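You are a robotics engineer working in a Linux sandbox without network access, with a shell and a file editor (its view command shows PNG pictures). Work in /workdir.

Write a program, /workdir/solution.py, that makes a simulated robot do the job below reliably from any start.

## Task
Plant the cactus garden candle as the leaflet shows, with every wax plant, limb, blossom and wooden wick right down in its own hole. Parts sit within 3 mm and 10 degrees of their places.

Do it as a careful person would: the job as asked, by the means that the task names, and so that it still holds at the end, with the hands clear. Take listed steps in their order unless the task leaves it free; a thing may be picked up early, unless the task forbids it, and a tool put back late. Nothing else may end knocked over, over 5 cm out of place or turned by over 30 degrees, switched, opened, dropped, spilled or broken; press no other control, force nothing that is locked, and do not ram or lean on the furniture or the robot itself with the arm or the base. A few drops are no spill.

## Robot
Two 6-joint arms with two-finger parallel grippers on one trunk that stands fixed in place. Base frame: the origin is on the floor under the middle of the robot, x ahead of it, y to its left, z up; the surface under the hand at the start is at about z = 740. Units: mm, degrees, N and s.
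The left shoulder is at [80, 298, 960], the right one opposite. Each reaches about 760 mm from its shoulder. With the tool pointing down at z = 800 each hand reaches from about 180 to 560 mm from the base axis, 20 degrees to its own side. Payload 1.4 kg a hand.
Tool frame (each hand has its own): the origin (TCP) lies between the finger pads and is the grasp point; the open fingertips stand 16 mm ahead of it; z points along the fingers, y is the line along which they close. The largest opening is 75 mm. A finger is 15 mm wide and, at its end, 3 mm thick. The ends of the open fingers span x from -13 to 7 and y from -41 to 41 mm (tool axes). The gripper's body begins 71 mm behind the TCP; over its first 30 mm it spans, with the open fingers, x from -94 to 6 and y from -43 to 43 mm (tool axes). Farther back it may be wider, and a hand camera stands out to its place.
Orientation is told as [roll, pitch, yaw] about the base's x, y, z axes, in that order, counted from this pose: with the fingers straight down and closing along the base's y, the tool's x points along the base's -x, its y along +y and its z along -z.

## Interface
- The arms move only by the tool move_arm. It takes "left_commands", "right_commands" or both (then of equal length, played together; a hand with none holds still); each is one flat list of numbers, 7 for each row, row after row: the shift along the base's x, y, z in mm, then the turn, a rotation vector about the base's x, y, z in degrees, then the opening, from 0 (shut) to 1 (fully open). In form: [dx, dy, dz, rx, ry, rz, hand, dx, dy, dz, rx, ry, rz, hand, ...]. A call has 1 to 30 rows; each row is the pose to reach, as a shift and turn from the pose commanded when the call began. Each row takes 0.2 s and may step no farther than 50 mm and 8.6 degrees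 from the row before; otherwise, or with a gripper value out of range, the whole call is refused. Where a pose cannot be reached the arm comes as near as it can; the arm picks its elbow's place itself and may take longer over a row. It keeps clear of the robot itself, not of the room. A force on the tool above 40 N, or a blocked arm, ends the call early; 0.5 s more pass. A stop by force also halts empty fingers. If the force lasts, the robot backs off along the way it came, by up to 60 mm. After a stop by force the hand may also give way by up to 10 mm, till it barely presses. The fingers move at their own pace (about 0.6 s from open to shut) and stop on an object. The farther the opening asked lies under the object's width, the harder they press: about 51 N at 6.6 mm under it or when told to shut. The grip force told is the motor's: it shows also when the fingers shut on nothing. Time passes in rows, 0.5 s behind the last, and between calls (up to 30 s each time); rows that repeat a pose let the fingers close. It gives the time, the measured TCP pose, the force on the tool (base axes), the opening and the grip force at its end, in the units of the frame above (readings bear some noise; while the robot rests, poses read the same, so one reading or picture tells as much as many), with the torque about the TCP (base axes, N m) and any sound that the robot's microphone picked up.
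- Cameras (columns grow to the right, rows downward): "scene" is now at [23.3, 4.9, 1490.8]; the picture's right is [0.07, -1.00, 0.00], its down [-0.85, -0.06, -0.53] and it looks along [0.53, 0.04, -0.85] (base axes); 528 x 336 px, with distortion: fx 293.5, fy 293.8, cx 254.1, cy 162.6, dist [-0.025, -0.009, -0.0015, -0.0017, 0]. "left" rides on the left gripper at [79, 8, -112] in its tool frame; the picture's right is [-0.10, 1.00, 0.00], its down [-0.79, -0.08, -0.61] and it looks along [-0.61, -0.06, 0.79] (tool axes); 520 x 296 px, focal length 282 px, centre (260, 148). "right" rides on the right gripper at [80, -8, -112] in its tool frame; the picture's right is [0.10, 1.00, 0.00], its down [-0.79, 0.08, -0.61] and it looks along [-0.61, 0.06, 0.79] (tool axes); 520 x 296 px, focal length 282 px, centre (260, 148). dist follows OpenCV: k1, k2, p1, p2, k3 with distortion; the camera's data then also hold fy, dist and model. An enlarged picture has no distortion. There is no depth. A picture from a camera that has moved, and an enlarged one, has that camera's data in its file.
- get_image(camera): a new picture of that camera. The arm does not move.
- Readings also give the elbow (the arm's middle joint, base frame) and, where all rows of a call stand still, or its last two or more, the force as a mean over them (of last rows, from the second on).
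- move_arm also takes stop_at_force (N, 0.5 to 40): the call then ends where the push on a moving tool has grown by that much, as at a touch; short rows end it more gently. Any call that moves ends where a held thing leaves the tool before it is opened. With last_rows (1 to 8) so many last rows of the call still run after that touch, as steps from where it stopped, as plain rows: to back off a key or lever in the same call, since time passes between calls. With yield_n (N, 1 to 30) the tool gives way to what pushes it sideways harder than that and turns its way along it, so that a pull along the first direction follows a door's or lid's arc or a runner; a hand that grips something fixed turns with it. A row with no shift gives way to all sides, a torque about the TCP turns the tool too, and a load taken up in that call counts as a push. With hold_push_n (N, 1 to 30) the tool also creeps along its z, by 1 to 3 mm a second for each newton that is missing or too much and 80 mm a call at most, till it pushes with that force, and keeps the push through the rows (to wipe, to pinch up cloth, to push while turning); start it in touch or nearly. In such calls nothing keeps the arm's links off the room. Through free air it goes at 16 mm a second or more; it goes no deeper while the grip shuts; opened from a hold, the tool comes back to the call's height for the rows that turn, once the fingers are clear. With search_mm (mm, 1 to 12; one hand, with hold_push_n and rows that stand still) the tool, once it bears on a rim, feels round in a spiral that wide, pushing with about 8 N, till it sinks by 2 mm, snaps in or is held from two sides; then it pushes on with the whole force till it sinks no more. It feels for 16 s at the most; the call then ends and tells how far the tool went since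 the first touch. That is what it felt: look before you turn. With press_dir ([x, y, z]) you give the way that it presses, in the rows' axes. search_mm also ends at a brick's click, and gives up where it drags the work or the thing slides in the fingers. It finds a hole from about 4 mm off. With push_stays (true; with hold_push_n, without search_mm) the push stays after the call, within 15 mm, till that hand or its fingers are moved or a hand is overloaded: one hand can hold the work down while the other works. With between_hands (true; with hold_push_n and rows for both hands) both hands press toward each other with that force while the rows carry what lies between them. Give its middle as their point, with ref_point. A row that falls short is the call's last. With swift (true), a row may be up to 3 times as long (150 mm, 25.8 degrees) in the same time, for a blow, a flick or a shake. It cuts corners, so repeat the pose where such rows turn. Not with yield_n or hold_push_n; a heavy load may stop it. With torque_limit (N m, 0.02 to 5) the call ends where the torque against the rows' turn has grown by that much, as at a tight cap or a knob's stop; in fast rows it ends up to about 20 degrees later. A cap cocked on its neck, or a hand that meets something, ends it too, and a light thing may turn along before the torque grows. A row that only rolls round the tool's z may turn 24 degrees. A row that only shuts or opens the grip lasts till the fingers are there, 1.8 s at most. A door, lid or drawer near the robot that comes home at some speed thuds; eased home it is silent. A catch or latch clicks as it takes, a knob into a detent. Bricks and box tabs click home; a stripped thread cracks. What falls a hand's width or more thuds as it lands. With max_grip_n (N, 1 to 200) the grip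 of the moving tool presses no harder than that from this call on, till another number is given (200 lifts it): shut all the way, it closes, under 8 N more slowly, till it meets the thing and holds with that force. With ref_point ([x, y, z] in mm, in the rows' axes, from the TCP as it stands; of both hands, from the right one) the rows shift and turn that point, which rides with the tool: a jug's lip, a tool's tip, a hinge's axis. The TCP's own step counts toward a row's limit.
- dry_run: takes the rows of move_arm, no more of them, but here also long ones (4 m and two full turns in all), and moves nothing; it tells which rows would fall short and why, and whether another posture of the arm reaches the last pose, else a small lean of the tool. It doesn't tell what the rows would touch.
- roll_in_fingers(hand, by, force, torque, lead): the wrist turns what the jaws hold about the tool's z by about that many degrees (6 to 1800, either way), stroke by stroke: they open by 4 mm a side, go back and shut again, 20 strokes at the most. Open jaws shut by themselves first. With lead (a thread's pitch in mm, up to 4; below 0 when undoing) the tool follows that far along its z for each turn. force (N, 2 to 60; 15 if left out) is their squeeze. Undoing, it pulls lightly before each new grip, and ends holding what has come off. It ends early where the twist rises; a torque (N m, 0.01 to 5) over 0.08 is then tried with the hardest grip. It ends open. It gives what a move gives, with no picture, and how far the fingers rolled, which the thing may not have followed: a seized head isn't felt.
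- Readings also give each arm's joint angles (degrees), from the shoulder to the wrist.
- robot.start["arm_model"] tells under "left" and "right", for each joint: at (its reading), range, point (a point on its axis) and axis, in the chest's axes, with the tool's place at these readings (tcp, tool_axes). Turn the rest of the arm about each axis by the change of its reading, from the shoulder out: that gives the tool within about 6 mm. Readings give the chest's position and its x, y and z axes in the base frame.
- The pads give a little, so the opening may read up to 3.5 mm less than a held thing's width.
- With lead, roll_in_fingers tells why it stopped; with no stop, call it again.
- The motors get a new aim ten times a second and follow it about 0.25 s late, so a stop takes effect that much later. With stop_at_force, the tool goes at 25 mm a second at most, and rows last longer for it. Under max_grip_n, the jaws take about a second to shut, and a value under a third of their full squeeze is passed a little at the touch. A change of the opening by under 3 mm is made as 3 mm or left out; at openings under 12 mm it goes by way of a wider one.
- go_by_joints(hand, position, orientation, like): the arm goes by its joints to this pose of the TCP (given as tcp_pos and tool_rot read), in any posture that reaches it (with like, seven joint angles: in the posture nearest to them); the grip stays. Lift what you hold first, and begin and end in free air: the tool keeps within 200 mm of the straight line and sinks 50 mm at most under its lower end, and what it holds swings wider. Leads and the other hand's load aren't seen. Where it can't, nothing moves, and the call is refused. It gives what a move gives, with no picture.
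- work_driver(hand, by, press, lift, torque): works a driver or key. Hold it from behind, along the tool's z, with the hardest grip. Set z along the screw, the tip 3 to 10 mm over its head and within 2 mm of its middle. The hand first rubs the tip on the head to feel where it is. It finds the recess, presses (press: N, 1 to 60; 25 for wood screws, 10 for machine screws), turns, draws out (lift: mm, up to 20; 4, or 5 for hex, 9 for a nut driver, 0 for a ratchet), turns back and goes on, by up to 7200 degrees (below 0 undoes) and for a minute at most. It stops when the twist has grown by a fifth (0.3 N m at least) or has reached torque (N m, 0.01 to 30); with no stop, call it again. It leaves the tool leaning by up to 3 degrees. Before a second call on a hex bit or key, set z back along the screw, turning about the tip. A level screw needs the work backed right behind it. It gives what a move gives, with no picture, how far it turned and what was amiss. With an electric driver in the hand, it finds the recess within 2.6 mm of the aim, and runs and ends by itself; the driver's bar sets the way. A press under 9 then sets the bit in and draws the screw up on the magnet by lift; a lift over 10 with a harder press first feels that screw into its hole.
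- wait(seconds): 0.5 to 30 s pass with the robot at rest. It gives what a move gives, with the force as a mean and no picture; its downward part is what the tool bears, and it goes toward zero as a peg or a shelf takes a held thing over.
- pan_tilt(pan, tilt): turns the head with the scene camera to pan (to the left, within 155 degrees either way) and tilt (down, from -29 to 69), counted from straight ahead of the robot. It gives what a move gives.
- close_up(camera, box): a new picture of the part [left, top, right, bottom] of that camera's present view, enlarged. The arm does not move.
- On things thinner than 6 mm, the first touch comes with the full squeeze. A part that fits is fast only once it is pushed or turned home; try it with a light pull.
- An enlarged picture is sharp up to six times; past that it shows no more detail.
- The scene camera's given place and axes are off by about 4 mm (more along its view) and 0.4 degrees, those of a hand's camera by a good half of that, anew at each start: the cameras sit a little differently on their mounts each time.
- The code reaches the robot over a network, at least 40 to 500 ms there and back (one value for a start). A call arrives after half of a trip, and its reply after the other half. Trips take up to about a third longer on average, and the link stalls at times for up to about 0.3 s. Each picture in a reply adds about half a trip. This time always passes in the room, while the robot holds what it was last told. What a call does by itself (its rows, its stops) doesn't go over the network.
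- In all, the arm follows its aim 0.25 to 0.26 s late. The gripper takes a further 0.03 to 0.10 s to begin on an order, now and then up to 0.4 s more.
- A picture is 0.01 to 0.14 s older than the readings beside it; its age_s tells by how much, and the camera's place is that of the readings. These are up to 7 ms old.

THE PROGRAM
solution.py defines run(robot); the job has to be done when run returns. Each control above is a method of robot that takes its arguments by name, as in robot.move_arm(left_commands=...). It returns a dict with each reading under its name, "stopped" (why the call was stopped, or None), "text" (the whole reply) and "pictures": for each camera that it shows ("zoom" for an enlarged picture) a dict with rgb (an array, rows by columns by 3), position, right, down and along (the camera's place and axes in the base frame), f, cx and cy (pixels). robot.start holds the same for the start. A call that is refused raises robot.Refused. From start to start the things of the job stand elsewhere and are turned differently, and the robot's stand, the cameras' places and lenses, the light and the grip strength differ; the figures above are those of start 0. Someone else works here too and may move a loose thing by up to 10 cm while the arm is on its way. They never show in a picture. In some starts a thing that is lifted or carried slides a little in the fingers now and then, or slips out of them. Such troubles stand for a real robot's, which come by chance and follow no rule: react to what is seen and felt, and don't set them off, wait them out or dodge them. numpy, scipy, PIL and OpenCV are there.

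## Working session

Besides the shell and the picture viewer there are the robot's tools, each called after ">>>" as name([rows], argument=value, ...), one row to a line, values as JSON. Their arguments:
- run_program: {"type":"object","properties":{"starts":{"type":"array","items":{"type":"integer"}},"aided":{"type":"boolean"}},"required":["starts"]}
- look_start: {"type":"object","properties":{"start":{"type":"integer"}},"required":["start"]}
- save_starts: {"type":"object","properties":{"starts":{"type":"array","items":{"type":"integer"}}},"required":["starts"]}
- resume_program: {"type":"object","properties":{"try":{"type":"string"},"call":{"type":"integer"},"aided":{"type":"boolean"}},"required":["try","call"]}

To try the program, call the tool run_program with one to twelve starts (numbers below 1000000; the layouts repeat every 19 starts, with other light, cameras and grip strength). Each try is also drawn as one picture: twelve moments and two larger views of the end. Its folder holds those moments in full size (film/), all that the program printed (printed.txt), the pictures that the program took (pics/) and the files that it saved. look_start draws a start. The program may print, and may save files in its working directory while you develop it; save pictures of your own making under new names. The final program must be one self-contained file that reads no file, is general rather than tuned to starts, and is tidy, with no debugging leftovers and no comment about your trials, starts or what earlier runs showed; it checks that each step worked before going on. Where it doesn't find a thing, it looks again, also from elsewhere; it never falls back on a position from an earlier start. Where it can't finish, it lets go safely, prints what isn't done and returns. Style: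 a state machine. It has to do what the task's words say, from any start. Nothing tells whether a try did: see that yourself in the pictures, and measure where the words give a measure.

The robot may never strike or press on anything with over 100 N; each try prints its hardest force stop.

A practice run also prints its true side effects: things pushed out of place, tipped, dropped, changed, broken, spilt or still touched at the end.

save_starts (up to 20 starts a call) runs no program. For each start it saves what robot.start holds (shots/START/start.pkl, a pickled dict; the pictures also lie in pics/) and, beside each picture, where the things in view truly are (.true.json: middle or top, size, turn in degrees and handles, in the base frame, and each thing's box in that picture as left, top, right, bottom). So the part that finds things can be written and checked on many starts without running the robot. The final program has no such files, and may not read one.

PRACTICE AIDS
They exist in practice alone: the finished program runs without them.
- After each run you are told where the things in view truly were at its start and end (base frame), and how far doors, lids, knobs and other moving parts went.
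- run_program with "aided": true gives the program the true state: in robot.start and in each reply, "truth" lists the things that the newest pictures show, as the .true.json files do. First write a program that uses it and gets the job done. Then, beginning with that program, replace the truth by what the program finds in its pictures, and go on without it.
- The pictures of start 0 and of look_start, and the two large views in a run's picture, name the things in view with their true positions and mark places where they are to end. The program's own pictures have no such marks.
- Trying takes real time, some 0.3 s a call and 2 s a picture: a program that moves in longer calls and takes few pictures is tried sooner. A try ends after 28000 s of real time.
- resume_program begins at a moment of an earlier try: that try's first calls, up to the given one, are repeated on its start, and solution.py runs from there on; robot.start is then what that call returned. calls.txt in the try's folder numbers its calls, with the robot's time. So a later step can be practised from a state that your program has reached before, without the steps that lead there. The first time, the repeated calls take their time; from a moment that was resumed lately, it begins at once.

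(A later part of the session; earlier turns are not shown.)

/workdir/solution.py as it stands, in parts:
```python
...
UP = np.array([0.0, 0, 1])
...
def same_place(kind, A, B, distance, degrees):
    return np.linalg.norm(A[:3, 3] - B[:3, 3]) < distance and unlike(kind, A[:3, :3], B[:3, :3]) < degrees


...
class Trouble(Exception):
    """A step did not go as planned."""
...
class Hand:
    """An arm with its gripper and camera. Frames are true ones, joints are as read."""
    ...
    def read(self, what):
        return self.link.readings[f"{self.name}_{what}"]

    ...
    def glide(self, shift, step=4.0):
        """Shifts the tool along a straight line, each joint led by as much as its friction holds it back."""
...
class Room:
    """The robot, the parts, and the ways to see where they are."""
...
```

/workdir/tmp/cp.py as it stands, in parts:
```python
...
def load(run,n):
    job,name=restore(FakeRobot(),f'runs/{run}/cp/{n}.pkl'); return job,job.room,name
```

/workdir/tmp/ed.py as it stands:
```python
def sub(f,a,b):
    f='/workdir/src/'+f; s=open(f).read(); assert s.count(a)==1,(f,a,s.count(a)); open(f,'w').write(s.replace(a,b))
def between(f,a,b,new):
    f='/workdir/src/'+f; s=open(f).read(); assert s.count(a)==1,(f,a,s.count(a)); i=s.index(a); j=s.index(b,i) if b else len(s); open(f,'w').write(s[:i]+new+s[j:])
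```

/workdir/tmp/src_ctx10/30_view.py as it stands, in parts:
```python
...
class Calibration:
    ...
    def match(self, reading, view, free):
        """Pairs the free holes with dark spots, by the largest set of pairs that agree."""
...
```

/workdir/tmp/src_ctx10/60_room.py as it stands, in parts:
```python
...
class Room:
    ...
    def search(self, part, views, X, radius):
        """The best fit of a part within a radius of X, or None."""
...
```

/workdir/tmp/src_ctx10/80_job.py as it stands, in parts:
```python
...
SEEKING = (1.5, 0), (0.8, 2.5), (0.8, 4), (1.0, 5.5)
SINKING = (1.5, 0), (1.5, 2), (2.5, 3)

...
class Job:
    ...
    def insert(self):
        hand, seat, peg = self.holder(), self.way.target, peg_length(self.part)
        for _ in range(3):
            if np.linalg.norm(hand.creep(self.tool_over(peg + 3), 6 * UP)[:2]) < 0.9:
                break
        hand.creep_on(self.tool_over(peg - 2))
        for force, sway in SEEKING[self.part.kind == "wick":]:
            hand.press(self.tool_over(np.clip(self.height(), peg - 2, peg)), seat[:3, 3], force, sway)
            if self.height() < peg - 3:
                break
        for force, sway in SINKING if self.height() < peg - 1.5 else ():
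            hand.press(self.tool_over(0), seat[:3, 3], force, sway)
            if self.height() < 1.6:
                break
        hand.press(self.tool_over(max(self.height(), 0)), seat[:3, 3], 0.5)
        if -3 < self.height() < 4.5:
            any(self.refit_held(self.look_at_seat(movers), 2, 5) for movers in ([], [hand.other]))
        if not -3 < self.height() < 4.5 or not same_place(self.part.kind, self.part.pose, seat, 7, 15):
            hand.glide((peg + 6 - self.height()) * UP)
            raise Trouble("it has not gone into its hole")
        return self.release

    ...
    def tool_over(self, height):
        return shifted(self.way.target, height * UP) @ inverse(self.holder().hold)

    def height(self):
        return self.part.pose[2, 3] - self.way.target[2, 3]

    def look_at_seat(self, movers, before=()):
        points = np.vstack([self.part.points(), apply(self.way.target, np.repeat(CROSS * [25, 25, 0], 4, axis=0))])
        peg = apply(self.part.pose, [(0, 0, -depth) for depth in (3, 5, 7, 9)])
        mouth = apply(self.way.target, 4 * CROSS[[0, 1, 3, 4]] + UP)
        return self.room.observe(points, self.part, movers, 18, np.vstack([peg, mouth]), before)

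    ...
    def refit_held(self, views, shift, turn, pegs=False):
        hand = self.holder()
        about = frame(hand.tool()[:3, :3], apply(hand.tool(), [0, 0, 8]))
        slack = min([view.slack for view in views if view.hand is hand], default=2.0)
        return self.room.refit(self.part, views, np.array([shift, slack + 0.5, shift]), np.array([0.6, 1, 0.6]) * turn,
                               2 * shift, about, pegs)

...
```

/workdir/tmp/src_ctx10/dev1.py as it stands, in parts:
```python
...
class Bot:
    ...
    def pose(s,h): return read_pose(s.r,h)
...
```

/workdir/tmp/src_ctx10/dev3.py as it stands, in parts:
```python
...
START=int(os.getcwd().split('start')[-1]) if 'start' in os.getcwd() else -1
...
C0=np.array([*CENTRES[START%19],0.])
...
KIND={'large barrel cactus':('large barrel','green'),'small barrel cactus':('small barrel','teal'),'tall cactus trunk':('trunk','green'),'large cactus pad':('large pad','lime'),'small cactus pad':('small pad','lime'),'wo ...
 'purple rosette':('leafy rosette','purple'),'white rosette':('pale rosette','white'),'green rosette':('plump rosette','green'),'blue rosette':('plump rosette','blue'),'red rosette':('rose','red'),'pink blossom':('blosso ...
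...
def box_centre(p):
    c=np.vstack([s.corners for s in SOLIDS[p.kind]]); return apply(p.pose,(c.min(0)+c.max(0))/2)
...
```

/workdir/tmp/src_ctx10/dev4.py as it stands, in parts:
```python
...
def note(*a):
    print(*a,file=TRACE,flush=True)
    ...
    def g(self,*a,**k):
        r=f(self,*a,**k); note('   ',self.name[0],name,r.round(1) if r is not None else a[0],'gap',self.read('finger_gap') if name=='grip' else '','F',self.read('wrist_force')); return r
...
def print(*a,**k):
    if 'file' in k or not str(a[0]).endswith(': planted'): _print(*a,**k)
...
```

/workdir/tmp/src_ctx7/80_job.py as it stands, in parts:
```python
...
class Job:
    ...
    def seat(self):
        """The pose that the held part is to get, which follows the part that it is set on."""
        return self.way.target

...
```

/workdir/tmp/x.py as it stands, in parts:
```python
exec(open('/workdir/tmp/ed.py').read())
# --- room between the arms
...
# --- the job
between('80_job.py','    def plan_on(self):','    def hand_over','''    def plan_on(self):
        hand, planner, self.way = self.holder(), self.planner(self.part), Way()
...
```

```bash
cd /workdir && cat src/70_plan.py; cat src/dev4.py; cat tmp/sp.py
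```

```text
# ----------------------------------------------------------------- planning
BY_SEAT, BY_HANDOVER, DEAD_END = 3.5, 4.5, 30.0


def strain(q, margin):
    """The cost of postures that come near the ends of the joints."""
    bend = np.abs(q[..., 4])
    return np.where((margin > 3) & (bend < 78), (14 - margin).clip(0) / 5 + (bend - 55).clip(0) / 15, np.inf)


@dataclass(eq=False)
class Way:
    """How a part gets on from a grasp: into a hole, or at the joints `meeting` into a grasp of the other hand."""
    cost: float = np.inf
    hand: Hand = None
    grasp: np.ndarray = None
    width: float = 0.0
    target: np.ndarray = None
    meeting: np.ndarray = None
    next_grasp: np.ndarray = None
    next_width: float = 0.0


def cheapest(ways):
    return min(ways, key=lambda way: way.cost, default=Way())


class Planner:
    """Finds the cheapest way of one part to one of some poses, each of which has a cost of its own.

    After failures the costs of the grasps are shuffled, so that other ones get their turn.
    """

    def __init__(self, room, part, goals, failures):
        self.room, self.part, self.goals = room, part, goals
        self.terrain, self.spins, grasps = room.terrain(part), spins_of(part.kind), grasps_of(part.kind)
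        self.chance = np.random.default_rng(failures)
        self.grasps = grasps.dearer(min(1.5 * failures, 6) * self.chance.random(len(grasps)) ** 0.5)

    def access(self, hand, pose, grasps, more):
        """The cost of each grasp on the part at a pose, with the way in and out, and the part's best spin for it."""
        poses = pose @ self.spins
        tools, openings = poses @ grasps.tools[:, None], opened(grasps.widths, more)
        costs = strain(*hand.solve(tools))
        g, s = np.nonzero(np.isfinite(costs))
        for rows in np.array_split(np.arange(len(g)), len(g) // 1500 + 1):
            points, needs = gripper_points(hand.name, openings[g[rows]])
            costs[g[rows], s[rows]] += CRAMP[self.terrain.room(apply(tools[g[rows], s[rows]], points), needs)]
        costs += 0.004 * np.abs(hand.solve(tools)[0][..., 4:]).sum(-1)
        costs[np.argsort(np.argsort(costs, axis=1), axis=1) > 2] = np.inf
        for distance, rise in ((STANDOFF, 0), (0, LIFT), (0, 0), (14, 0), (0, 12)):
            g, s = np.nonzero(np.isfinite(costs))
            q, margin = hand.solve(shifted(backed(tools[g, s], distance), rise * UP))
            tiers = hand.room(q, self.terrain, 0, (openings if distance else (grasps.widths - 2).clip(0))[g], [])
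            costs[g, s] += 0.15 * (strain(q, margin) + CRAMP[tiers])
        return costs.min(1), poses[costs.argmin(1)]

    def placing(self, hand, grasps, targets):
        """The cost of putting the part down from each grasp, and the pose to put it in."""
        best, poses = np.full(len(grasps), np.inf), np.zeros((len(grasps), 4, 4))
        for target, extra in targets:
            costs, spun = self.access(hand, shifted(target, 1.5 * UP), grasps, LEAVING)
            better = costs + extra < best
            best[better], poses[better] = costs[better] + extra, shifted(spun[better], -1.5 * UP)
        return best, poses

    def picking(self, hand, pose, grasps):
        """The grasps that can take the part from a pose, turned as they have to be."""
        costs, spun = self.access(hand, pose, grasps, TAKING)
        return Grasps(inverse(pose) @ spun @ grasps.tools, grasps.widths, grasps.costs).dearer(costs)

    def finishing(self, hand, targets):
        return self.grasps.dearer(self.placing(hand, self.grasps, targets)[0])

    def free_stands(self):
        return [seat for seat in SEATS[self.part.kind] if seat[2, 3] < WAX and self.room.fits(self.part, seat)]

    def stopovers(self):
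        """Seats from which the part can be taken to its goal, with the cost of that."""
        last = {hand: self.finishing(hand, self.goals) for hand in self.room.hands}
        seats = [seat for seat in self.free_stands()
                 if self.part not in self.room.lying() or not same_place(self.part.kind, seat, self.part.pose, 6, 30)]
        seats.sort(key=lambda seat: max(apart(seat, self.room.link.base @ hand.root)[0] for hand in last))
        costs = [min(self.picking(hand, seat, grasps).costs.min(initial=np.inf) for hand, grasps in last.items())
                 for seat in seats[:6]]
        return [(seat, cost + BY_SEAT) for seat, cost in zip(seats, costs) if cost < np.inf]

    def direct(self, hand, held, targets):
        costs, poses = self.placing(hand, held, targets)
        if not np.isfinite(costs).any():
            return Way()
        k = (costs + held.costs).argmin()
        return Way(costs[k] + held.costs[k], hand, held.tools[k], held.widths[k], poses[k])

    def pairs(self, giver, held, taken):
        """Pairs of grasps that leave each other room, cheapest first: their cost, their numbers, and the second one as spun."""
        chance = np.random.default_rng(0)
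        i, j = (np.argsort(grasps.costs + chance.random(len(grasps)))[:600] for grasps in (held, taken))
        axes = self.spins[:, :3, :3] @ taken.tools[j, None, :3, 2:3]
        cos = np.einsum("ia,jsa->ijs", held.tools[i, :3, 2], axes[..., 0])
        rank = (held.costs[i, None, None] + taken.costs[j, None] + 3 * chance.random(cos.shape, np.float32)
                + np.where(cos < 0.55, 2 * cos.clip(0), np.inf))
        a, b, s = np.unravel_index(np.argsort(rank, axis=None)[:min(6000, np.isfinite(rank).sum())], rank.shape)
        i, j, spun = i[a], j[b], self.spins[s] @ taken.tools[j[b]]
        tiers = np.full(len(i), TIERS)
        for one, two in ((0, TAKING), (TAKING, 0)):
            sides = [(giver.name, held.tools[i], held.widths[i] + one), (giver.other.name, spun, taken.widths[j] + two)]
            for (name, tools, openings), (other, frames, gap) in (sides, sides[::-1]):
                for rows in np.array_split(np.flatnonzero(tiers), 6):
                    points, needs = gripper_points(name, openings[rows])
                    X = apply(inverse(frames[rows]) @ tools[rows], points)
                    tiers[rows] = np.minimum(tiers[rows], room_from_gripper(X, np.maximum(needs, 2), other, gap[rows]))
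        costs = held.costs[i] + taken.costs[j] + 1.3 * CRAMP[tiers]
        return [(costs[k], i[k], j[k], spun[k]) for k in np.argsort(costs) if tiers[k]]

    def postures(self, hand):
        """Joints and tool frames with which a hand can offer a part in front of the trough."""
        turns = tool_turn(*(grid.ravel() for grid in np.meshgrid(
            np.arange(-150, 151, 15), np.arange(5, 111, 13), np.arange(-180, 180, 20))))
        places = apply(self.room.link.base, [(x, y, z) for x, z in ((370, 910), (430, 850), (470, 900)) for y in (-70, 0, 70)])
        tools = frame(turns[:, None], places).reshape(-1, 4, 4)
        q, margin = hand.solve(tools)
        costs = np.where(margin > 8, strain(q, margin) + fall_risk(tools[:, :3, 3]) / 25, np.inf)
        good = np.isfinite(costs)
        costs = costs[good] - 0.2 * np.minimum(hand.marks_in_view(tools[good] @ hand.mount), 3)
        return q[good], tools[good], costs

    def meeting(self, giver, postures, grasp, width, next_grasp, next_width):
        """The cost and the giver's joints of the best posture for a handover."""
        q, tools, costs = postures
        taker, poses = giver.other, tools @ inverse(grasp)
        (at, margin), (before, spare) = (taker.solve(backed(poses @ next_grasp, distance)) for distance in (0, STANDOFF))
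        away, rest = giver.solve(backed(tools, STANDOFF))
        costs = costs + strain(at, margin - 4) + 0.3 * strain(before, spare - 2) + 0.3 * strain(away, rest)
        best = np.argsort(costs)[:min(120, np.isfinite(costs).sum())]
        for hand, joints, gap in ((giver, q, width), (taker, at, next_width), (taker, before, next_width), (giver, away, width)):
            best = best[hand.room(joints[best], self.terrain, 5, opened(gap, TAKING), []) > 1]
        best = best[self.terrain.room(apply(poses[best], PART_CLOUDS[self.part.kind].points), 5) > 2]
        costs[best] -= 0.3 * np.minimum(taker.marks_in_view(taker.cameras(before[best])), 3)
        for k in best[np.argsort(costs[best])][:8]:
            if all(hand.room(joints[k:k + 1], self.terrain, 5, gap, list(zip(LINKS, hand.other.frames(others[k]))))[0] > 1
                   for hand, joints, others, gap in ((taker, at, q, next_width), (giver, q, at, width))):
                return costs[k] + 1.5, q[k]
        return np.inf, None

    def handovers(self, giver, held, taken, count):
        """The cheapest ways to pass the part from some grasps of a hand to some of the other one."""
        if not len(held) or not len(taken):
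            return []
        ways, postures, tried = [], self.postures(giver), []
        for cost, i, j, spun in self.pairs(giver, held, taken):
            offset = inverse(held.tools[i]) @ spun
            key = np.r_[offset[:3, :3].ravel(), held.tools[i, 2, :3] * (count > 10)]
            if tried and np.linalg.norm(tried - key, axis=1).min() < 0.25:
                continue
            tried.append(key)
            more, q = self.meeting(giver, postures, held.tools[i], held.widths[i], spun, taken.widths[j])
            if q is not None:
                ways.append(Way(cost + more + BY_HANDOVER, giver, held.tools[i], held.widths[i], None, q, spun, taken.widths[j]))
            if len(ways) == count or len(tried) == 150:
                break
        return ways

    def best(self, sources):
        """The cheapest way from some grasps of each hand, trying the roundabout ones only if they can pay."""
        sources = {hand: held for hand, held in sources.items() if len(held)}
        least = min((held.costs.min() for held in sources.values()), default=np.inf)
        way, targets = cheapest(self.direct(hand, held, self.goals) for hand, held in sources.items()), self.goals
        if way.cost > least + BY_SEAT + 2:
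            targets = self.goals + self.stopovers()
            way = cheapest([way] + [self.direct(hand, held, targets[len(self.goals):]) for hand, held in sources.items()])
        if way.cost > least + BY_HANDOVER + 4:
            way = cheapest([way] + [found for hand, held in sources.items()
                                    for found in self.handovers(hand, held, self.finishing(hand.other, targets), 6)])
        if way.cost > least + 2 * BY_HANDOVER + 6:
            for hand, held in sources.items():
                back = self.handovers(hand.other, self.grasps, self.finishing(hand, targets), 40)
                between = Grasps([w.grasp for w in back], [w.width for w in back], [w.cost for w in back])
                way = cheapest([way] + self.handovers(hand, held, between, 6))
        return way

    def from_rest(self):
        return self.best({hand: self.picking(hand, self.part.pose, self.grasps) for hand in self.room.hands})

    def from_hand(self, hand, planned):
        """The way on from the grasp as it is seen, or else as it was planned, if that is much the same."""
        near = same_place(self.part.kind, hand.hold, inverse(planned), 4, 8)
        grasps = Grasps([inverse(hand.hold), planned], [hand.width] * 2, [0, 3 if near else np.inf])
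        return self.best({hand: grasps.dearer(0)})

    def to_stand(self, hand):
        """The way to put a held part back into a free stand."""
        return self.direct(hand, Grasps([inverse(hand.hold)], [hand.width], [0]), [(seat, 0) for seat in self.free_stands()])

    def rescue(self):
        """A way to take a part that has no usual way, if need be with the fingers brushing the ground."""
        pose, sources = self.part.pose, {}
        for hand in self.room.hands:
            found = []
            for _ in range(8):
                grasps = odd_grasps(self.part.kind, pose, self.chance)
                grasps = grasps.dearer(strain(*hand.solve(pose @ grasps.tools)))
                for distance, give in ((0, 4), (0, 2), (0, 0), (14, 2), (STANDOFF, 0)):
                    q, margin = hand.solve(shifted(backed(pose @ grasps.tools, distance), give * UP))
                    tiers = np.concatenate([hand.room(q[rows], self.terrain, 0, opened(grasps.widths[rows], TAKING), [])
                                            for rows in np.array_split(np.arange(len(q)), len(q) // 1000 + 1)])
                    cramp = CRAMP[tiers].clip(0, np.inf if distance or give == 4 else 4)
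                    grasps = grasps.dearer(np.where(margin > 0, cramp * (0.3 if distance else 1), np.inf))
                grasps = fitting(self.part.kind, grasps)
                found += zip(grasps.tools, grasps.widths, grasps.costs)
            if found:
                sources[hand] = Grasps(*zip(*sorted(found, key=lambda entry: entry[2])[:300]))
        takings = [Way(held.costs[0] + DEAD_END, hand, held.tools[0], held.widths[0]) for hand, held in sources.items()]
        return cheapest(takings + [self.best(sources)])

    def laying(self, hand):
        """The way to lay a held part down on a free spot in front of the trough, as low as it will lie."""
        R = tool_turn(*(grid.ravel() for grid in np.meshgrid(np.arange(-60, 61, 15), np.arange(0, 81, 10), np.arange(-110, 111, 20))))
        load = apply(hand.hold, PART_CLOUDS[self.part.kind].points) @ R.transpose(0, 2, 1)
        middles, gap = R @ apply(hand.hold, MIDDLES[self.part.kind]), opened(hand.width, LEAVING)
        lowest = np.minimum(load[..., 2].min(1), (R[:, 2] @ gripper_points(hand.name, gap)[0].T).min(1) - 4)
        heights = middles[:, 2] - lowest
        ways = []
        for spot in [(x, y, BOARD) for x in (-150, -115) for y in range(-150, 151, 50)]:
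            tools = frame(R, spot - np.c_[middles[:, :2], lowest])
            crowded = ground_at(spot + 15 * np.mgrid[-3:4, -3:4, :1].reshape(3, -1).T, self.terrain.heights) > BOARD
            costs = strain(*hand.solve(tools)) + heights / 3 + crowded.sum() + (lowest < load[..., 2].min(1) - 3) * 3
            best = np.argsort(costs)[:60]
            for way in (6 * UP, LIFT * UP, -STANDOFF * R[best, :, 2]):
                q, margin = hand.solve(shifted(tools[best], way))
                costs[best] += 0.3 * strain(q, margin) + CRAMP[hand.room(q, self.terrain, 0, gap, [])]
            k = best[costs[best].argmin()]
            ways.append(Way(costs[k], hand, target=tools[k] @ hand.hold))
        return cheapest(ways)


# ---- dev harness: logging of states, fits and creeps; checkpoints for resume
import copy
_identify=Room.identify
def identify(self,colour,X,radius):
    before=set(self.missing()); ok=_identify(self,colour,X,radius); new=before-set(self.missing())
    note('   identify',colour,X.round(),[(str(p),p.pose[:3,3].round(1),p.pose[:3,2].round(2),round(p.merit,2)) for p in new]); return ok
Room.identify=identify
TRACE=open('trace.txt','w'); CALLS=[0]; FITS=[]; T0=time.time()
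def note(*a):
    print(*a,file=TRACE,flush=True)
_call=Link.call
def call(self,name,**k):
    CALLS[0]+=1; r=_call(self,name,**k)
    if 'truth' in r: self.truth=r['truth']
    if name=='move_arm' and 'out of reach' in r['text']: note('   !!',[l for l in r['text'].split('\n') if 'out of reach' in l])
    if name=='move_arm' and (r['stopped'] or 'sound' in r['text'] or 'thud' in r['text'] or 'click' in r['text']): note('   !!',r['stopped'],[l for l in r['text'].split('\n') if 'sound' in l or 'thud' in l or 'click' in l])
    return r
Link.call=call
def rel(A,B):
    D=inverse(A)@B; return '%s %s'%(D[:3,3].round(1),np.degrees(rotvec(D[:3,:3])).round(1))
_fit_part=fit_part; LAST=[None]
def fit_part(*a,**k):
    LAST[0]=_fit_part(*a,**k); return LAST[0]
_refit=Room.refit
def refit(self,part,views,*a,**k):
    before=part.pose; packed=[pack(v) for v in views]; others=[(p.kind,p.colour,p.pose) for p in self.parts]; sl=[v.slack for v in views]
    for d in packed: d['hand']=d['hand'].name if d['hand'] else None
    ok=_refit(self,part,views,*a,**k); f=LAST[0]
    if not views: note('   refit NO VIEWS'); return ok
    D=f.pose@inverse(before)
    note('   refit#%d %s %s agree %.2f clash %.2f spill %.2f moved'%(len(FITS),part,ok,f.agree,f.clash,f.spill),(f.pose[:3,3]-before[:3,3]).round(1),np.degrees(rotvec(D[:3,:3])).round(1),
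         ' '.join('%s(%.1f)%s'%(v.hand.name[0] if v.hand else 's',s,m.round(1)) for v,s,m in zip(views,sl,f.shifts)))
    FITS.append(1); os.makedirs('fits',exist_ok=True)
    for d in packed: d['rgb']=cv2.imencode('.png',d['rgb'])[1]
    pickle.dump(dict(views=packed,part=self.parts.index(part),before=before,after=f.pose,shifts=f.shifts,parts=others,args=a,kw=k,leaflet=self.leaflet[0][1],ok=ok),open('fits/%03d.pkl'%(len(FITS)-1),'wb'))
    return ok
Room.refit=refit
def wrap(cls,name):
    f=getattr(cls,name)
    def g(self,*a,**k):
        r=f(self,*a,**k); note('   ',self.name[0],name,r.round(1) if r is not None else a[0],'gap',self.read('finger_gap') if name=='grip' else '','F',self.read('wrist_force')); return r
    setattr(cls,name,g)
wrap(Hand,'creep')
_press=Hand.press
def press(self,T,at,force,sway=0):
    _press(self,T,at,force,sway); note('    press',force,sway,'part at',(self.part.pose[:3,3]-at).round(1) if self.part else '','F',self.read('wrist_force'))
Hand.press=press
_anchor=Hand.anchor
def anchor(self):
    d=apart(forward(self.name,self.aim),self.link.tools[self.name])[0]; _anchor(self); note('    anchor',self.name,'%.1f'%d)
Hand.anchor=anchor
KLOG=[]
_send=Hand.send
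def send(self,rows,**k):
    _send(self,rows,**k); KLOG.append((self.name,self.aim,self.joints(),self.read('wrist_force'),self.read('torque'))); pickle.dump(KLOG,open('k.pkl','wb'))
Hand.send=send
_grip=Hand.grip
def grip(self,o,**k):
    _grip(self,o,**k)
    if o==0: note('    closed',self.name,self.read('finger_gap'),self.read('gripper_force'))
Hand.grip=grip
def light(v):
    w=View.__new__(View); w.f,w.centre,w.pose,w.given,w.size,w.cast,w.slack=v.f,v.centre,v.pose,v.given,v.size,v.cast,v.slack; return w.__dict__
def heavy(d):
    w=View.__new__(View); w.__dict__.update(d); return w
def calstate(c): return dict(errors=c.errors,doubt=c.doubt,sightings=[(r,light(v),X,s) for r,v,X,s in c.sightings])
def setcal(c,d): c.errors,c.doubt,c.sightings=d['errors'],d['doubt'],[(r,heavy(v),X,s) for r,v,X,s in d['sightings']]
def checkpoint(job,name):
    r=job.room; idx=lambda p: None if p is None else r.parts.index(p)
    S=state(r); S.update(calls=CALLS[0],name=name,free=r.link.free,readings={k:v for k,v in r.link.readings.items() if k not in('pictures','truth')},tools=r.link.tools,
        headcal=calstate(r.head.calibration),wide=light(r.head.wide),goals=[(idx(g.part),g.failures) for g in job.goals],goal=job.goals.index(job.goal) if job.goal else None,part=idx(job.part),
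        flags={k:getattr(job,k) for k in('ready','inspected','plans','misses')},doubt=[p.doubtful for p in r.parts],grasp=job.grasp,way=job.way and dict(job.way.__dict__,hand=job.way.hand and job.way.hand.name),
        more={h.name:dict(cal=calstate(h.calibration),part=idx(h.part),**{k:getattr(h,k) for k in('opening','hold','width','cast','lag','side','play')}) for h in r.hands})
    os.makedirs('cp',exist_ok=True); pickle.dump(S,open('cp/%d.pkl'%CALLS[0],'wb'))
def restore(robot,path):
    S=pickle.load(open(path,'rb')); robot_start=robot.start
    class Shim:
        Refused=robot.Refused; start=pickle.load(open(glob.glob('/workdir/shots/*/start.pkl')[0],'rb'))
    job=Job(Shim()); r=job.room; r.link.robot=robot; r.link.readings=S['readings']; r.link.tools=S['tools']; r.link.base=S['base']; r.link.free=S['free']; r.wary=False
    r.leaflet=[(LEAFLET[0],S['leaflet'])]; setcal(r.head.calibration,S['headcal']); r.head.wide=heavy(S['wide']); CALLS[0]=S['calls']
    P=lambda k: None if k is None else r.parts[k]
    for p,(T,m) in zip(r.parts,S['parts']): p.pose,p.merit=T,m
    for h in r.hands:
        d=S['hands'][h.name]; h.mount,h.given_mount,h.aim=d['mount'],d['given'],d['aim']; m=dict(S['more'][h.name]); setcal(h.calibration,m.pop('cal')); h.part=P(m.pop('part')); h.__dict__.update(m)
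    for g,(k,f) in zip(job.goals,S['goals']): g.part,g.failures=P(k),f
    job.goal=None if S['goal'] is None else job.goals[S['goal']]; job.part=P(S['part']); job.grasp=S.get('grasp',S['way'] and S['way']['grasp'])
    if S['way']: job.way=Way(**dict(S['way'],hand=next((h for h in r.hands if h.name==S['way']['hand']),None)))
    job.ready=True; job.__dict__.update(S.get('flags',{}))
    for p,d in zip(r.parts,S.get('doubt',[])): p.doubtful=d
    return job,S['name']
def lean(T): return np.degrees(np.arccos(-T[2,2]))
def drive(job,name,stop=lambda job,name:False):
    state=getattr(job,name); t0=time.process_time()
    while state and not stop(job,state.__name__):
        name=state.__name__
        if name in('choose','line_up','hand_over','take_stock','inspect','set_down'): checkpoint(job,name)
        w=job.way; extra=''
        if name=='pick': extra='%s %s cost %.1f lean %.0f w %.0f at %s tilt %.0f'%(job.part,w.hand.name,w.cost,lean(job.part.pose@w.grasp),w.width,job.part.pose[:3,3].round(0),np.degrees(np.arccos(job.part.pose[2,2].clip(-1,1))))
        if name=='line_up': extra='cost %.1f lean %.0f to %s'%(w.cost,lean(w.target@w.grasp),w.target[:3,3].round(0))
        if name=='hand_over': extra='cost %.1f w %.0f'%(w.cost,w.next_width)
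        note('%s @%d t%.0f cpu%.0f'%(name,CALLS[0],job.room.link.readings['t'],time.process_time()-t0),extra)
        try: state=state()
        except Exception as trouble:
            if not isinstance(trouble,(Trouble,job.room.link.robot.Refused)):
                import traceback; note(traceback.format_exc()); print('BUG',traceback.format_exc()[-400:]); job.troubles+=3
            note('   TROUBLE',trouble); print(job.part,name,str(trouble)[:90],'@',CALLS[0]); state=job.recover; job.troubles+=1 if job.ready else 15
    print('planted',sum(g.part is not None for g in job.goals),'missing',[g.name for g in job.goals if not g.part],'real %.0f cpu %.0f mem %d'%(time.time()-T0,time.process_time()-t0,__import__('resource').getrusage(0).ru_maxrss/1000))
_print=print
def print(*a,**k):
    if 'file' in k or not str(a[0]).endswith(': planted'): _print(*a,**k)
def run(robot):
    path=open('/workdir/tmp/resume.txt').read().strip() if robot.start['t']>1 else None
    job,name=restore(robot,path) if path else (Job(robot),'get_ready')
    drive(job,name,STOP)
import sys,re,glob
f=lambda s:re.sub(r'\s+',',',s.strip())
for run in sorted(sum([glob.glob('runs/'+a+'*') for a in sys.argv[2:]],[])):
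    part=None; w=None; cur=None
    for l in open(run+'/trace.txt'):
        if m:=re.match(r'pick @\d+ t\d+ cpu\d+ (.*?) (left|right) cost \S+ lean \S+ w (\d+)',l): part,w=m[1],m[3]
        if m:=re.match(r'hand_over.* w (\d+)',l): w=m[1]+'h'
        if m:=re.match(r'line_up @(\d+).*lean (\d+) to \[(.*)\]',l):
            if cur: print(cur)
            cur=f'{run[-2:]}@{m[1]} w{w} L{m[2]} y{m[3].split()[1]}' if re.search(sys.argv[1],part) and float(m[3].split()[2])>780 else None
        elif cur:
            if m:=re.search(r'refit(#\d+) '+part+r' (True|False) agree (\S+).*moved \[(.*?)\] \[(.*?)\]',l): cur+=' %s%s a%s[%s]'%(m[1],'X'*(m[2]=='False'),m[3][1:],f(re.sub(r'\.\d*','',m[5])))
            elif m:=re.search(r'press (\S+) (\S+) part at \[(.*?)\]',l): cur+=' (%s)'%f(m[3]) if m[1]!='0.5' else ''
            elif 'TROUBLE' in l: cur+=' !!'+l.strip()[8:30]
            elif re.match('take_stock|recover|plan_on',l): print(cur); cur=None
```

```bash
cd /workdir && cat > tmp/sp2.py <<'E'
import sys,re,glob
rows=[]
for run in sorted(sum([glob.glob('runs/'+a+'*') for a in sys.argv[1:]],[])):
    part=None; w=None; cur=None
    for l in open(run+'/trace.txt'):
        if m:=re.match(r'pick @\d+ t\d+ cpu\d+ (.*?) (left|right) cost \S+ lean \S+ w (\d+)',l): part,w=m[1],m[3]
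        if m:=re.match(r'hand_over.* w (\d+)',l): w=m[1]+'h'
        if m:=re.match(r'line_up @(\d+).*lean (\d+) to \[(.*)\]',l):
            cur=dict(id=f'{run[-2:]}@{m[1]}',part=part,w=w,lean=m[2],z=float(m[3].split()[2]),p=[],tr='')
        elif cur:
            if m:=re.search(r'press (\S+) (\S+) part at \[(.*?)\]',l): cur['p'].append((float(m[1]),float(m[2]),[float(x) for x in m[3].split()]))
            elif 'TROUBLE' in l: cur['tr']=l.strip()[8:26]
            elif re.match('take_stock|recover|plan_on',l): rows.append(cur); cur=None
rows=[r for r in rows if r['p']]
print(len(rows),'episodes',sum(bool(r['tr']) for r in rows),'troubled')
import collections
c=collections.defaultdict(lambda:[0,0])
for r in rows:
    k=r['part'].split(' ',1)[1]+' w'+r['w'].rstrip('h'); c[k][0]+=1; c[k][1]+=bool(r['tr'])
print(dict(c))
for r in rows:
    if r['tr'] or len(r['p'])>5:
        print(r['id'],r['part'].split(' ',1)[1],'w'+r['w'],'L'+r['lean'],'z%.0f'%r['z'],' '.join('%g/%g:%.1f(%.0f)'%(f,s,p[2],(p[0]**2+p[1]**2)**.5) for f,s,p in r['p'] if f!=0.5),r['tr'])
E
python3 tmp/sp2.py 035
```

```text
222 episodes 16 troubled
{'large barrel w50': [11, 1], 'trunk w25': [13, 1], 'large pad w48': [9, 0], 'wick w12': [21, 1], 'small barrel w37': [10, 0], 'leafy rosette w31': [11, 0], 'plump rosette w31': [20, 0], 'rose w31': [11, 0], 'pale rosette w31': [11, 1], 'arm w17': [21, 0], 'small pad w10': [16, 0], 'small pad w24': [31, 10], 'large pad w14': [3, 1], 'blossom w22': [33, 1], 'wick w2': [1, 0]}
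38@328 trunk w25h L49 z783 1.5/0:8.0(1) 0.8/2.5:8.5(1) 0.8/4:7.9(1) 1/5.5:6.4(2) 1.5/0:4.7(4) 1.5/2:2.9(4) 2.5/3:-0.9(2) it is not seen to 
38@687 leafy rosette w31 L47 z763 1.5/0:7.4(1) 0.8/2.5:7.2(1) 0.8/4:7.4(0) 1/5.5:7.1(0) 1.5/0:0.9(0) 
38@789 plump rosette w31 L23 z783 1.5/0:7.2(0) 0.8/2.5:4.3(1) 1.5/0:2.0(1) 1.5/2:2.3(1) 2.5/3:1.3(1) 
38@1147 small pad w24 L33 z836 1.5/0:5.3(2) 1.5/0:5.0(3) 1.5/2:0.5(4) it is not seen to 
38@1299 small pad w24h L56 z835 1.5/0:8.4(1) 0.8/2.5:6.6(2) 0.8/4:6.2(2) 1/5.5:6.0(2) 1.5/0:5.2(4) 1.5/2:4.7(5) 2.5/3:3.7(7) it has not gone in
38@1326 small pad w24h L59 z835 1.5/0:6.6(2) 0.8/2.5:5.6(2) 1.5/0:5.1(3) 1.5/2:4.1(5) 2.5/3:2.3(7) it has not gone in
38@1549 large pad w14h L61 z783 1.5/0:8.2(0) 0.8/2.5:8.2(1) 0.8/4:7.1(2) 1/5.5:7.4(1) 1.5/0:5.9(1) 1.5/2:6.0(3) 2.5/3:5.3(3) it has not gone in
38@1997 small pad w10h L56 z763 1.5/0:7.3(0) 0.8/2.5:6.3(1) 0.8/4:6.1(1) 1/5.5:5.9(1) 1.5/0:5.5(1) 1.5/2:3.0(1) 2.5/3:0.9(2) 
38@2107 small pad w24 L47 z836 1.5/0:6.2(1) 0.8/2.5:6.9(0) 0.8/4:6.9(2) 1/5.5:6.6(2) 1.5/0:6.2(4) 1.5/2:6.3(5) 2.5/3:6.1(6) it has not gone in
40@946 small pad w24 L45 z836 1.5/0:7.2(2) 0.8/2.5:6.8(1) 0.8/4:6.8(2) 1/5.5:7.3(3) 1.5/0:4.7(5) 1.5/2:3.6(7) 2.5/3:2.5(9) it has not gone in
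40@1030 small pad w24 L45 z763 1.5/0:7.8(0) 0.8/2.5:7.8(1) 0.8/4:7.9(1) 1/5.5:7.6(2) it has not gone in
40@1286 small pad w24 L64 z835 1.5/0:10.3(1) 0.8/2.5:9.9(3) 0.8/4:5.6(2) 1.5/0:5.2(1) 1.5/2:2.3(2) 2.5/3:2.1(1) 
42@540 wick w12 L36 z783 0.8/2.5:7.7(1) 1.5/0:5.3(1) 1.5/2:5.4(1) 2.5/3:5.0(1) it has not gone in
42@564 wick w12 L39 z783 0.8/2.5:8.9(0) 0.8/4:6.6(0) 1.5/0:2.9(1) 1.5/2:2.8(1) 2.5/3:2.6(1) 
42@711 plump rosette w31 L2 z783 1.5/0:8.6(1) 0.8/2.5:4.1(3) 1.5/0:2.0(2) 1.5/2:2.1(2) 2.5/3:2.0(2) 
42@818 plump rosette w31 L15 z783 1.5/0:6.6(1) 0.8/2.5:5.7(1) 1.5/0:3.5(1) 1.5/2:3.5(1) 2.5/3:3.3(1) 
42@1364 blossom w22 L8 z811 1.5/0:8.1(1) 0.8/2.5:7.5(1) 0.8/4:6.8(0) 1/5.5:6.3(1) 1.5/0:1.3(1) 
45@299 large barrel w50 L40 z763 1.5/0:8.3(1) 0.8/2.5:8.3(2) 0.8/4:8.6(1) 1/5.5:8.1(1) it has not gone in
45@1162 small pad w10 L3 z763 1.5/0:8.8(1) 0.8/2.5:7.1(1) 0.8/4:5.0(1) 1.5/0:3.6(1) 1.5/2:-0.3(1) 
45@1272 small pad w24 L57 z836 1.5/0:8.6(1) 0.8/2.5:9.2(1) 0.8/4:3.4(2) 1.5/0:0.5(3) it is not seen to 
47@955 small pad w24 L39 z836 1.5/0:7.0(3) 0.8/2.5:3.6(2) 1.5/0:2.4(1) 1.5/2:2.3(2) 2.5/3:1.8(4) 
49@600 small barrel w37 L49 z783 1.5/0:7.2(0) 0.8/2.5:5.4(2) 1.5/0:1.8(2) 1.5/2:2.4(3) 2.5/3:1.6(2) 
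49@1227 small pad w24 L57 z763 1.5/0:3.3(3) 1.5/0:3.8(1) 1.5/2:3.8(3) 2.5/3:3.9(3) it has not gone in
49@1321 small pad w24 L59 z836 1.5/0:8.8(1) 0.8/2.5:9.2(1) 0.8/4:5.6(1) 1.5/0:4.4(2) 1.5/2:4.5(5) 2.5/3:4.4(6) it has not gone in
49@1460 blossom w22 L37 z821 1.5/0:4.6(1) 1.5/0:4.2(1) 1.5/2:4.4(1) 2.5/3:4.0(1) it has not gone in
52@756 rose w31h L22 z783 1.5/0:6.5(1) 0.8/2.5:3.4(1) 1.5/0:2.2(1) 1.5/2:1.7(1) 2.5/3:1.3(0) 
52@1136 small pad w24 L66 z836 1.5/0:6.6(0) 0.8/2.5:7.5(1) 0.8/4:6.8(2) 1/5.5:6.9(2) 1.5/0:6.0(4) 1.5/2:4.9(4) 2.5/3:5.0(5) it has not gone in
55@792 plump rosette w31 L39 z783 1.5/0:6.9(1) 0.8/2.5:6.4(1) 0.8/4:6.8(1) 1/5.5:6.8(1) 1.5/0:2.0(1) 1.5/2:1.6(1) 
55@846 pale rosette w31 L1 z783 1.5/0:9.0(1) 0.8/2.5:8.6(1) 0.8/4:8.2(2) 1/5.5:7.8(0) it has not gone in
```

```bash
cd /workdir && cat src/dev3.py | head -60; ls shots | head -30; python3 - <<'E'
import json,glob
f=sorted(glob.glob('/workdir/shots/0/pics/*.true.json'))
print(f)
d=json.load(open(f[-1]))
print(type(d))
L=d if isinstance(d,list) else d.get('things',d)
for e in L:
    if 'pad' in str(e.get('name')): print(e)
E
```

```text
import pickle, os, time
np.set_printoptions(precision=2,suppress=True,linewidth=190)
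START=int(os.getcwd().split('start')[-1]) if 'start' in os.getcwd() else -1
CENTRES=[(563,80),(613,-70),(513,80),(613,-20),(513,-70),(563,80),(613,80),(513,30),(563,-20),(513,-20),(613,-20),(613,-20),(513,-120),(563,-20),(613,-20),(563,-120),(563,30),(513,-70),(563,-20)]
C0=np.array([*CENTRES[START%19],0.])
LOG=[]
def pack(v):
    d={k:x for k,x in v.__dict__.items() if k not in('chroma','robot','nearest','plain')}
    if hasattr(v,'robot'): d['robot_poses']=np.array([p for s,p in v.robot])
    return d
def keep(tag,v,**k): LOG.append(dict(tag=tag,v=pack(v) if v is not None else None,**k)); return v
def save(): pickle.dump(LOG,open('log.pkl','wb'))
def tool(p,az=0,lean=0,roll=0): return frame(tool_turn(az,lean,roll),p)
def setup(robot):
    room=Room(robot); t=time.process_time()
    for h in room.hands: h.travel([PARKING[h.name]])
    room.find_board()
    for h in room.hands:
        m=h.mount.copy(); room.calibrate(h); room.go(h,PARKING[h.name])
        pass
    return room
KIND={'large barrel cactus':('large barrel','green'),'small barrel cactus':('small barrel','teal'),'tall cactus trunk':('trunk','green'),'large cactus pad':('large pad','lime'),'small cactus pad':('small pad','lime'),'wooden wick':('wick','brown'),'cactus arm':('arm','green'),
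 'purple rosette':('leafy rosette','purple'),'white rosette':('pale rosette','white'),'green rosette':('plump rosette','green'),'blue rosette':('plump rosette','blue'),'red rosette':('rose','red'),'pink blossom':('blossom','pink'),'yellow blossom':('blossom','yellow'),'orange blossom':('blossom','orange')}
import glob
def start_truth():
    truth=pickle.load(open(glob.glob(f'/workdir/runs/00[89]_start{START%19}/log.pkl')[0],'rb'))[-1]['truth']
    return [t for t in truth if t['name']!='wooden wick']+[dict(name='wooden wick',centre=C0+(-150,y,769),size=[12,2,34],tilt=0,yaw=-90,foot_top_z=[752,786]) for y in (-275,-350)]
def box_centre(p):
    c=np.vstack([s.corners for s in SOLIDS[p.kind]]); return apply(p.pose,(c.min(0)+c.max(0))/2)
def compare(room,truth,loud=False):
    for t in truth:
        if t['name'] not in KIND: continue
        P=[p for p in room.parts if (p.kind,p.colour)==KIND[t['name']] and p.pose is not None]
        X=np.array(t['centre'])-C0
        if not P: print('MISSING',t['name'],X); continue
        p=min(P,key=lambda p:np.linalg.norm(box_centre(p)-X)); d=box_centre(p)-X; tilt=np.degrees(np.arccos(np.clip(p.pose[2,2],-1,1)))
        if loud or np.abs(d).max()>2 or abs(tilt-t['tilt'])>5 or p.merit<0.55: print(t['name'],X,'d',d,'tilt',t['tilt'],'%.0f merit %.2f'%(tilt,p.merit))
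def state(room):
    return dict(leaflet=room.leaflet[0][1],base=room.link.base,head=(room.head.calibration.errors,room.head.wide.given),parts=[(p.pose,p.merit) for p in room.parts],
        hands={h.name:dict(e=h.calibration.errors,doubt=h.calibration.doubt,mount=h.mount,given=h.given_mount,aim=h.aim) for h in room.hands})
REFUSED=[]
def accepts(self,rows):
    R=rows[::-(len(rows) // 30 + 1)][:30][::-1]
    try: text=self.link.call("dry_run", **self.commands(R))['text']
    except self.link.robot.Refused as e: text='fall short REFUSED '+str(e)
    if 'fall short' in text:
        REFUSED.append((self.name,self.aim,np.array(R),text)); pickle.dump(REFUSED,open('refused.pkl','wb'))
    return 'fall short' not in text
Hand.accepts=accepts
0
1
10
11
12
13
14
15
16
17
18
2
3
4
5
6
7
8
9
['/workdir/shots/0/pics/000_left.true.json', '/workdir/shots/0/pics/000_right.true.json', '/workdir/shots/0/pics/000_scene.true.json']
<class 'dict'>
{'name': 'large cactus pad', 'centre': [603.0, -120.0, 785.0], 'size': [48.0, 14.0, 62.0], 'yaw': 0.0, 'tilt': 0, 'foot_top_z': [754.0, 816.0], 'box': [305, 115, 312, 135]}
{'name': 'small cactus pad', 'centre': [508.0, 275.0, 774.0], 'size': [25.0, 10.0, 41.0], 'yaw': -90.0, 'tilt': 0, 'foot_top_z': [754.0, 795.0], 'box': [170, 143, 178, 152]}
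{'name': 'small cactus pad', 'centre': [508.0, 350.0, 774.0], 'size': [25.0, 10.0, 41.0], 'yaw': -90.0, 'tilt': 0, 'foot_top_z': [754.0, 795.0]}
```

```bash
cd /workdir && cat tmp/f.py; cat tmp/t.py; sed -n 1,60p src/30_view.py
```

```text
exec(open('tmp/lib.py').read())
def loadfit(run,k):
    F=pickle.load(open(f'runs/{run}/fits/{k:03d}.pkl','rb')); V=[]
    for d in F['views']:
        d=dict(d); d['rgb']=cv2.imdecode(d['rgb'],1); v=asview(d); v.robot=list(zip(ROBOT_SOLIDS,v.robot_poses)); V.append(v)
    r=Room.__new__(Room); r.parts=[Part(*e) for e in KIT]; r.hands=[]; r.leaflet=[(LEAFLET[0],F['leaflet'])]
    for p,e in zip(r.parts,F['parts']): p.pose=e[2]
    return F,V,r,r.parts[F['part']]
def show(run,k,n=300,extra=None,rad=None):
    F,V,r,p=loadfit(run,k); ims=[]
    for v,s in zip(V,F['shifts']):
        X=apply(F['after'],MIDDLES[p.kind]); sight=r.sight(v,p.colour,p.middle(),p)
        im=draw(v,[]); im=tint(v,sight,im) if TINT else im
        v.pose=shifted(v.pose,-v.pose[:3,:2]@s)
        im=draw(v,[(s_,F['after']) for s_ in SOLIDS[p.kind]],(0,255,255),im)
        im=crop(im,v,X,rad or SIZES[p.kind]/2+6,n); cv2.putText(im,'%d %s'%(k,str(v.hand)[0]),(3,14),0,0.5,(0,0,255),1); ims.append(im)
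    return ims
TINT=True
if __name__=='__main__':
    ims=[]
    for a in sys.argv[2:]:
        if a=='-': TINT=False
        else: ims+=show(sys.argv[1],int(a))
    c=min(len(ims),4); ims+=[np.zeros_like(ims[0])]*(-len(ims)%c)
    cv2.imwrite('tmp/o.png',np.vstack([np.hstack(ims[i:i+c]) for i in range(0,len(ims),c)]))
import sys,re
run,a,b=sys.argv[1],int(sys.argv[2]),int(sys.argv[3]); on=False
for l in open(f'runs/{run}/trace.txt'):
    m=re.match(r'\w+ @(\d+)',l)
    if m: on=a<=int(m[1])<=b
    if on:
        l=re.sub(r' (gap  )?F \[.*','',l.rstrip()); l=re.sub(r'np.float64|array','',l); l=re.sub(r'\s+',' ',l); l=re.sub(r' cpu\d+','',l)
        l=l.replace('agree ','a').replace('clash ','c').replace('spill ','s').replace('[ ','[').replace(' ]',']').replace('part at ','')
        print(('\n' if m else ' |')+l[:190],end='')


# ----------------------------------------------------------------- pictures
# Each colour runs from its chroma in plain light to that in light thrown back by wood and wax.
COLOURS = {"blue": (-0.35 + 0.32j, -0.17 + 0.1j), "purple": (0.38 + 0.62j, 0.6 + 0.45j),
           "pink": (0.72 + 0.4j, 0.95 + 0.3j), "red": (1.0 + 0.03j, 1.4 - 0.1j), "brown": (0.55 - 0.46j, 0.75 - 0.62j),
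           "orange": (0.62 - 1.0j, 0.95 - 1.3j), "yellow": (0.16 - 1.1j, 0.4 - 1.7j),
           "lime": (-0.13 - 0.82j, 0.03 - 1.15j), "green": (-0.72 - 0.58j, -0.3 - 0.75j),
           "teal": (-0.72 - 0.05j, -0.45 - 0.25j), "plain": (0j, 0.33 - 0.47j)}
BOARD_CHROMA = 0.08 - 0.11j


def off_colour(chroma, colour):
    a, b = COLOURS[colour]
    along = (chroma - a) / (b - a)
    return abs(b - a) * np.abs(along - np.clip(along.real, 0, 1))


def alike(a, b):
    """Whether two colours may be taken for each other."""
    return a == b or {a, b} in ({"green", "lime"}, {"green", "teal"}, {"lime", "yellow"}, {"pink", "red"},
                                {"pink", "purple"}, {"orange", "brown"}, {"teal", "blue"})


def colour_cast(views):
    """The cast of a camera, from how it shows the board."""
    X = np.array([(x, y, BOARD) for x in range(-200, -70, 10) for y in range(-390, 400, 10)])
    chroma = np.concatenate([view.chroma[tuple(view.project(X[view.shows(X, 2)]).astype(int).T[::-1])] + view.cast
                             for view in views]) - BOARD_CHROMA
    chroma = chroma[np.abs(chroma) < 0.16]
    return complex(np.median(chroma.real), np.median(chroma.imag)) if len(chroma) > 50 else 0j


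def given_pose(picture):
    u, _, vt = np.linalg.svd(np.array([picture["right"], picture["down"], picture["along"]]).T)
    return frame(u @ vt, picture["position"])


class View:
    """A picture with the place of its camera."""

    def __init__(self, picture, pose, cast=0j):
        self.rgb, self.f, self.cast = np.asarray(picture["rgb"]), picture["f"], cast
        self.centre = np.array([picture["cx"], picture["cy"]], float)
        self.size = np.array(self.rgb.shape[1::-1])
        self.given, self.pose, self.slack = given_pose(picture), pose, 1.0
        self.hand, self.robot = None, []

    @cached_property
    def chroma(self):
        """Colour apart from brightness: red over green as the real part, blue over green as the imaginary one."""
        logs = np.log(cv2.GaussianBlur(self.rgb.astype(np.float32), (0, 0), 0.8) + 4)
        return (logs[..., 0] - logs[..., 1] + 1j * (logs[..., 2] - logs[..., 1]) - self.cast).astype(np.complex64)

    @cached_property
    def nearest(self):
        """How far each pixel's chroma lies from the nearest colour of a part."""
        return np.min([off_colour(self.chroma, colour) for colour in COLOURS if colour != "plain"], axis=0)

    @cached_property
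```

```bash
cd /workdir && python3 - <<'E'
exec(open('/workdir/tmp/ed.py').read())
between('80_job.py',"        for force, sway in SINKING if","        return self.release",'''        for force, sway in SINKING if self.height() < peg - 1.5 else ():
            hand.press(self.tool_over(max(self.height() - 4, 0)), seat[:3, 3], force, sway)
            if self.height() < 1.6 or np.linalg.norm(self.part.pose[:2, 3] - seat[:2, 3]) > 3.5:
                break
        hand.press(self.tool_over(max(self.height(), 0)), seat[:3, 3], 0.5)
        seen = abs(self.height()) < 5.5 and any(self.refit_held(self.look_at_seat(movers), 2, 5) for movers in ([], [hand.other]))
        if not same_place(self.part.kind, self.part.pose, seat, 5.5 if seen else 2.8, 15):
            hand.glide((peg + 6 - self.height()) * UP)
            raise Trouble("it has not gone into its hole")
''')
sub('80_job.py',"SINKING = (1.5, 0), (1.5, 2), (2.5, 3)","SINKING = (1.5, 0), (1.5, 0), (1.5, 2), (2.5, 3)")
E
sed -n '/def insert/,/def release/p' src/80_job.py; cat tmp/ed.py
cat > src/dev5.py <<'E'


# ---- experiment: pads only, truth logged
GRIP_FORCE=20.0 if START%2 else 36.0
_goals=leaflet_goals
def leaflet_goals(): return [g for g in _goals() if 'pad' in g.name or 'trunk' in g.name]
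def true_of(link,part):
    T=[t for t in getattr(link,'truth',[]) if KIND.get(t['name'])==(part.kind,part.colour)]
    if not T or part.pose is None: return None
    return min(T,key=lambda t:np.linalg.norm(np.array(t['centre'])-C0-box_centre(part)))
def told(part):
    R=part.pose[:3,:3]; return 'belief %s yaw %.0f tilt %.0f'%(box_centre(part).round(1),np.degrees(np.arctan2(R[1,0],R[0,0])),np.degrees(np.arccos(R[2,2].clip(-1,1))))
def tell(link,part,tag):
    t=true_of(link,part)
    if t and part.kind=='small pad': note('     TRUE',tag,told(part),'true',np.array(t['centre'])-C0,'yaw',t['yaw'],'tilt',t['tilt'])
_refit2=Room.refit
def refit(self,part,views,*a,**k):
    tell(self.link,part,'pre'); ok=_refit2(self,part,views,*a,**k); tell(self.link,part,'post')
    if views:
        f='fits/%03d.pkl'%(len(FITS)-1); F=pickle.load(open(f,'rb')); F['true']=true_of(self.link,part); F['C0']=C0; pickle.dump(F,open(f,'wb'))
    return ok
Room.refit=refit
_press2=Hand.press
def press(self,*a,**k):
    _press2(self,*a,**k)
    if self.part: tell(self.link,self.part,'press')
Hand.press=press
E
sh build.sh src/dev3.py src/dev4.py src/dev5.py tmp/e.py && python3 -c "import ast;ast.parse(open('/workdir/solution.py').read())"
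```

```text
    def insert(self):
        hand, seat, peg = self.holder(), self.way.target, peg_length(self.part)
        for _ in range(3):
            if np.linalg.norm(hand.creep(self.tool_over(peg + 3), 6 * UP)[:2]) < 0.9:
                break
        hand.creep_on(self.tool_over(peg - 2))
        for force, sway in SEEKING[self.part.kind == "wick":]:
            hand.press(self.tool_over(np.clip(self.height(), peg - 2, peg)), seat[:3, 3], force, sway)
            if self.height() < peg - 3:
                break
        for force, sway in SINKING if self.height() < peg - 1.5 else ():
            hand.press(self.tool_over(max(self.height() - 4, 0)), seat[:3, 3], force, sway)
            if self.height() < 1.6 or np.linalg.norm(self.part.pose[:2, 3] - seat[:2, 3]) > 3.5:
                break
        hand.press(self.tool_over(max(self.height(), 0)), seat[:3, 3], 0.5)
        seen = abs(self.height()) < 5.5 and any(self.refit_held(self.look_at_seat(movers), 2, 5) for movers in ([], [hand.other]))
        if not same_place(self.part.kind, self.part.pose, seat, 5.5 if seen else 2.8, 15):
            hand.glide((peg + 6 - self.height()) * UP)
            raise Trouble("it has not gone into its hole")
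        return self.release

    def release(self):
def sub(f,a,b):
    f='/workdir/src/'+f; s=open(f).read(); assert s.count(a)==1,(f,a,s.count(a)); open(f,'w').write(s.replace(a,b))
def between(f,a,b,new):
    f='/workdir/src/'+f; s=open(f).read(); assert s.count(a)==1,(f,a,s.count(a)); i=s.index(a); j=s.index(b,i) if b else len(s); open(f,'w').write(s[:i]+new+s[j:])
```

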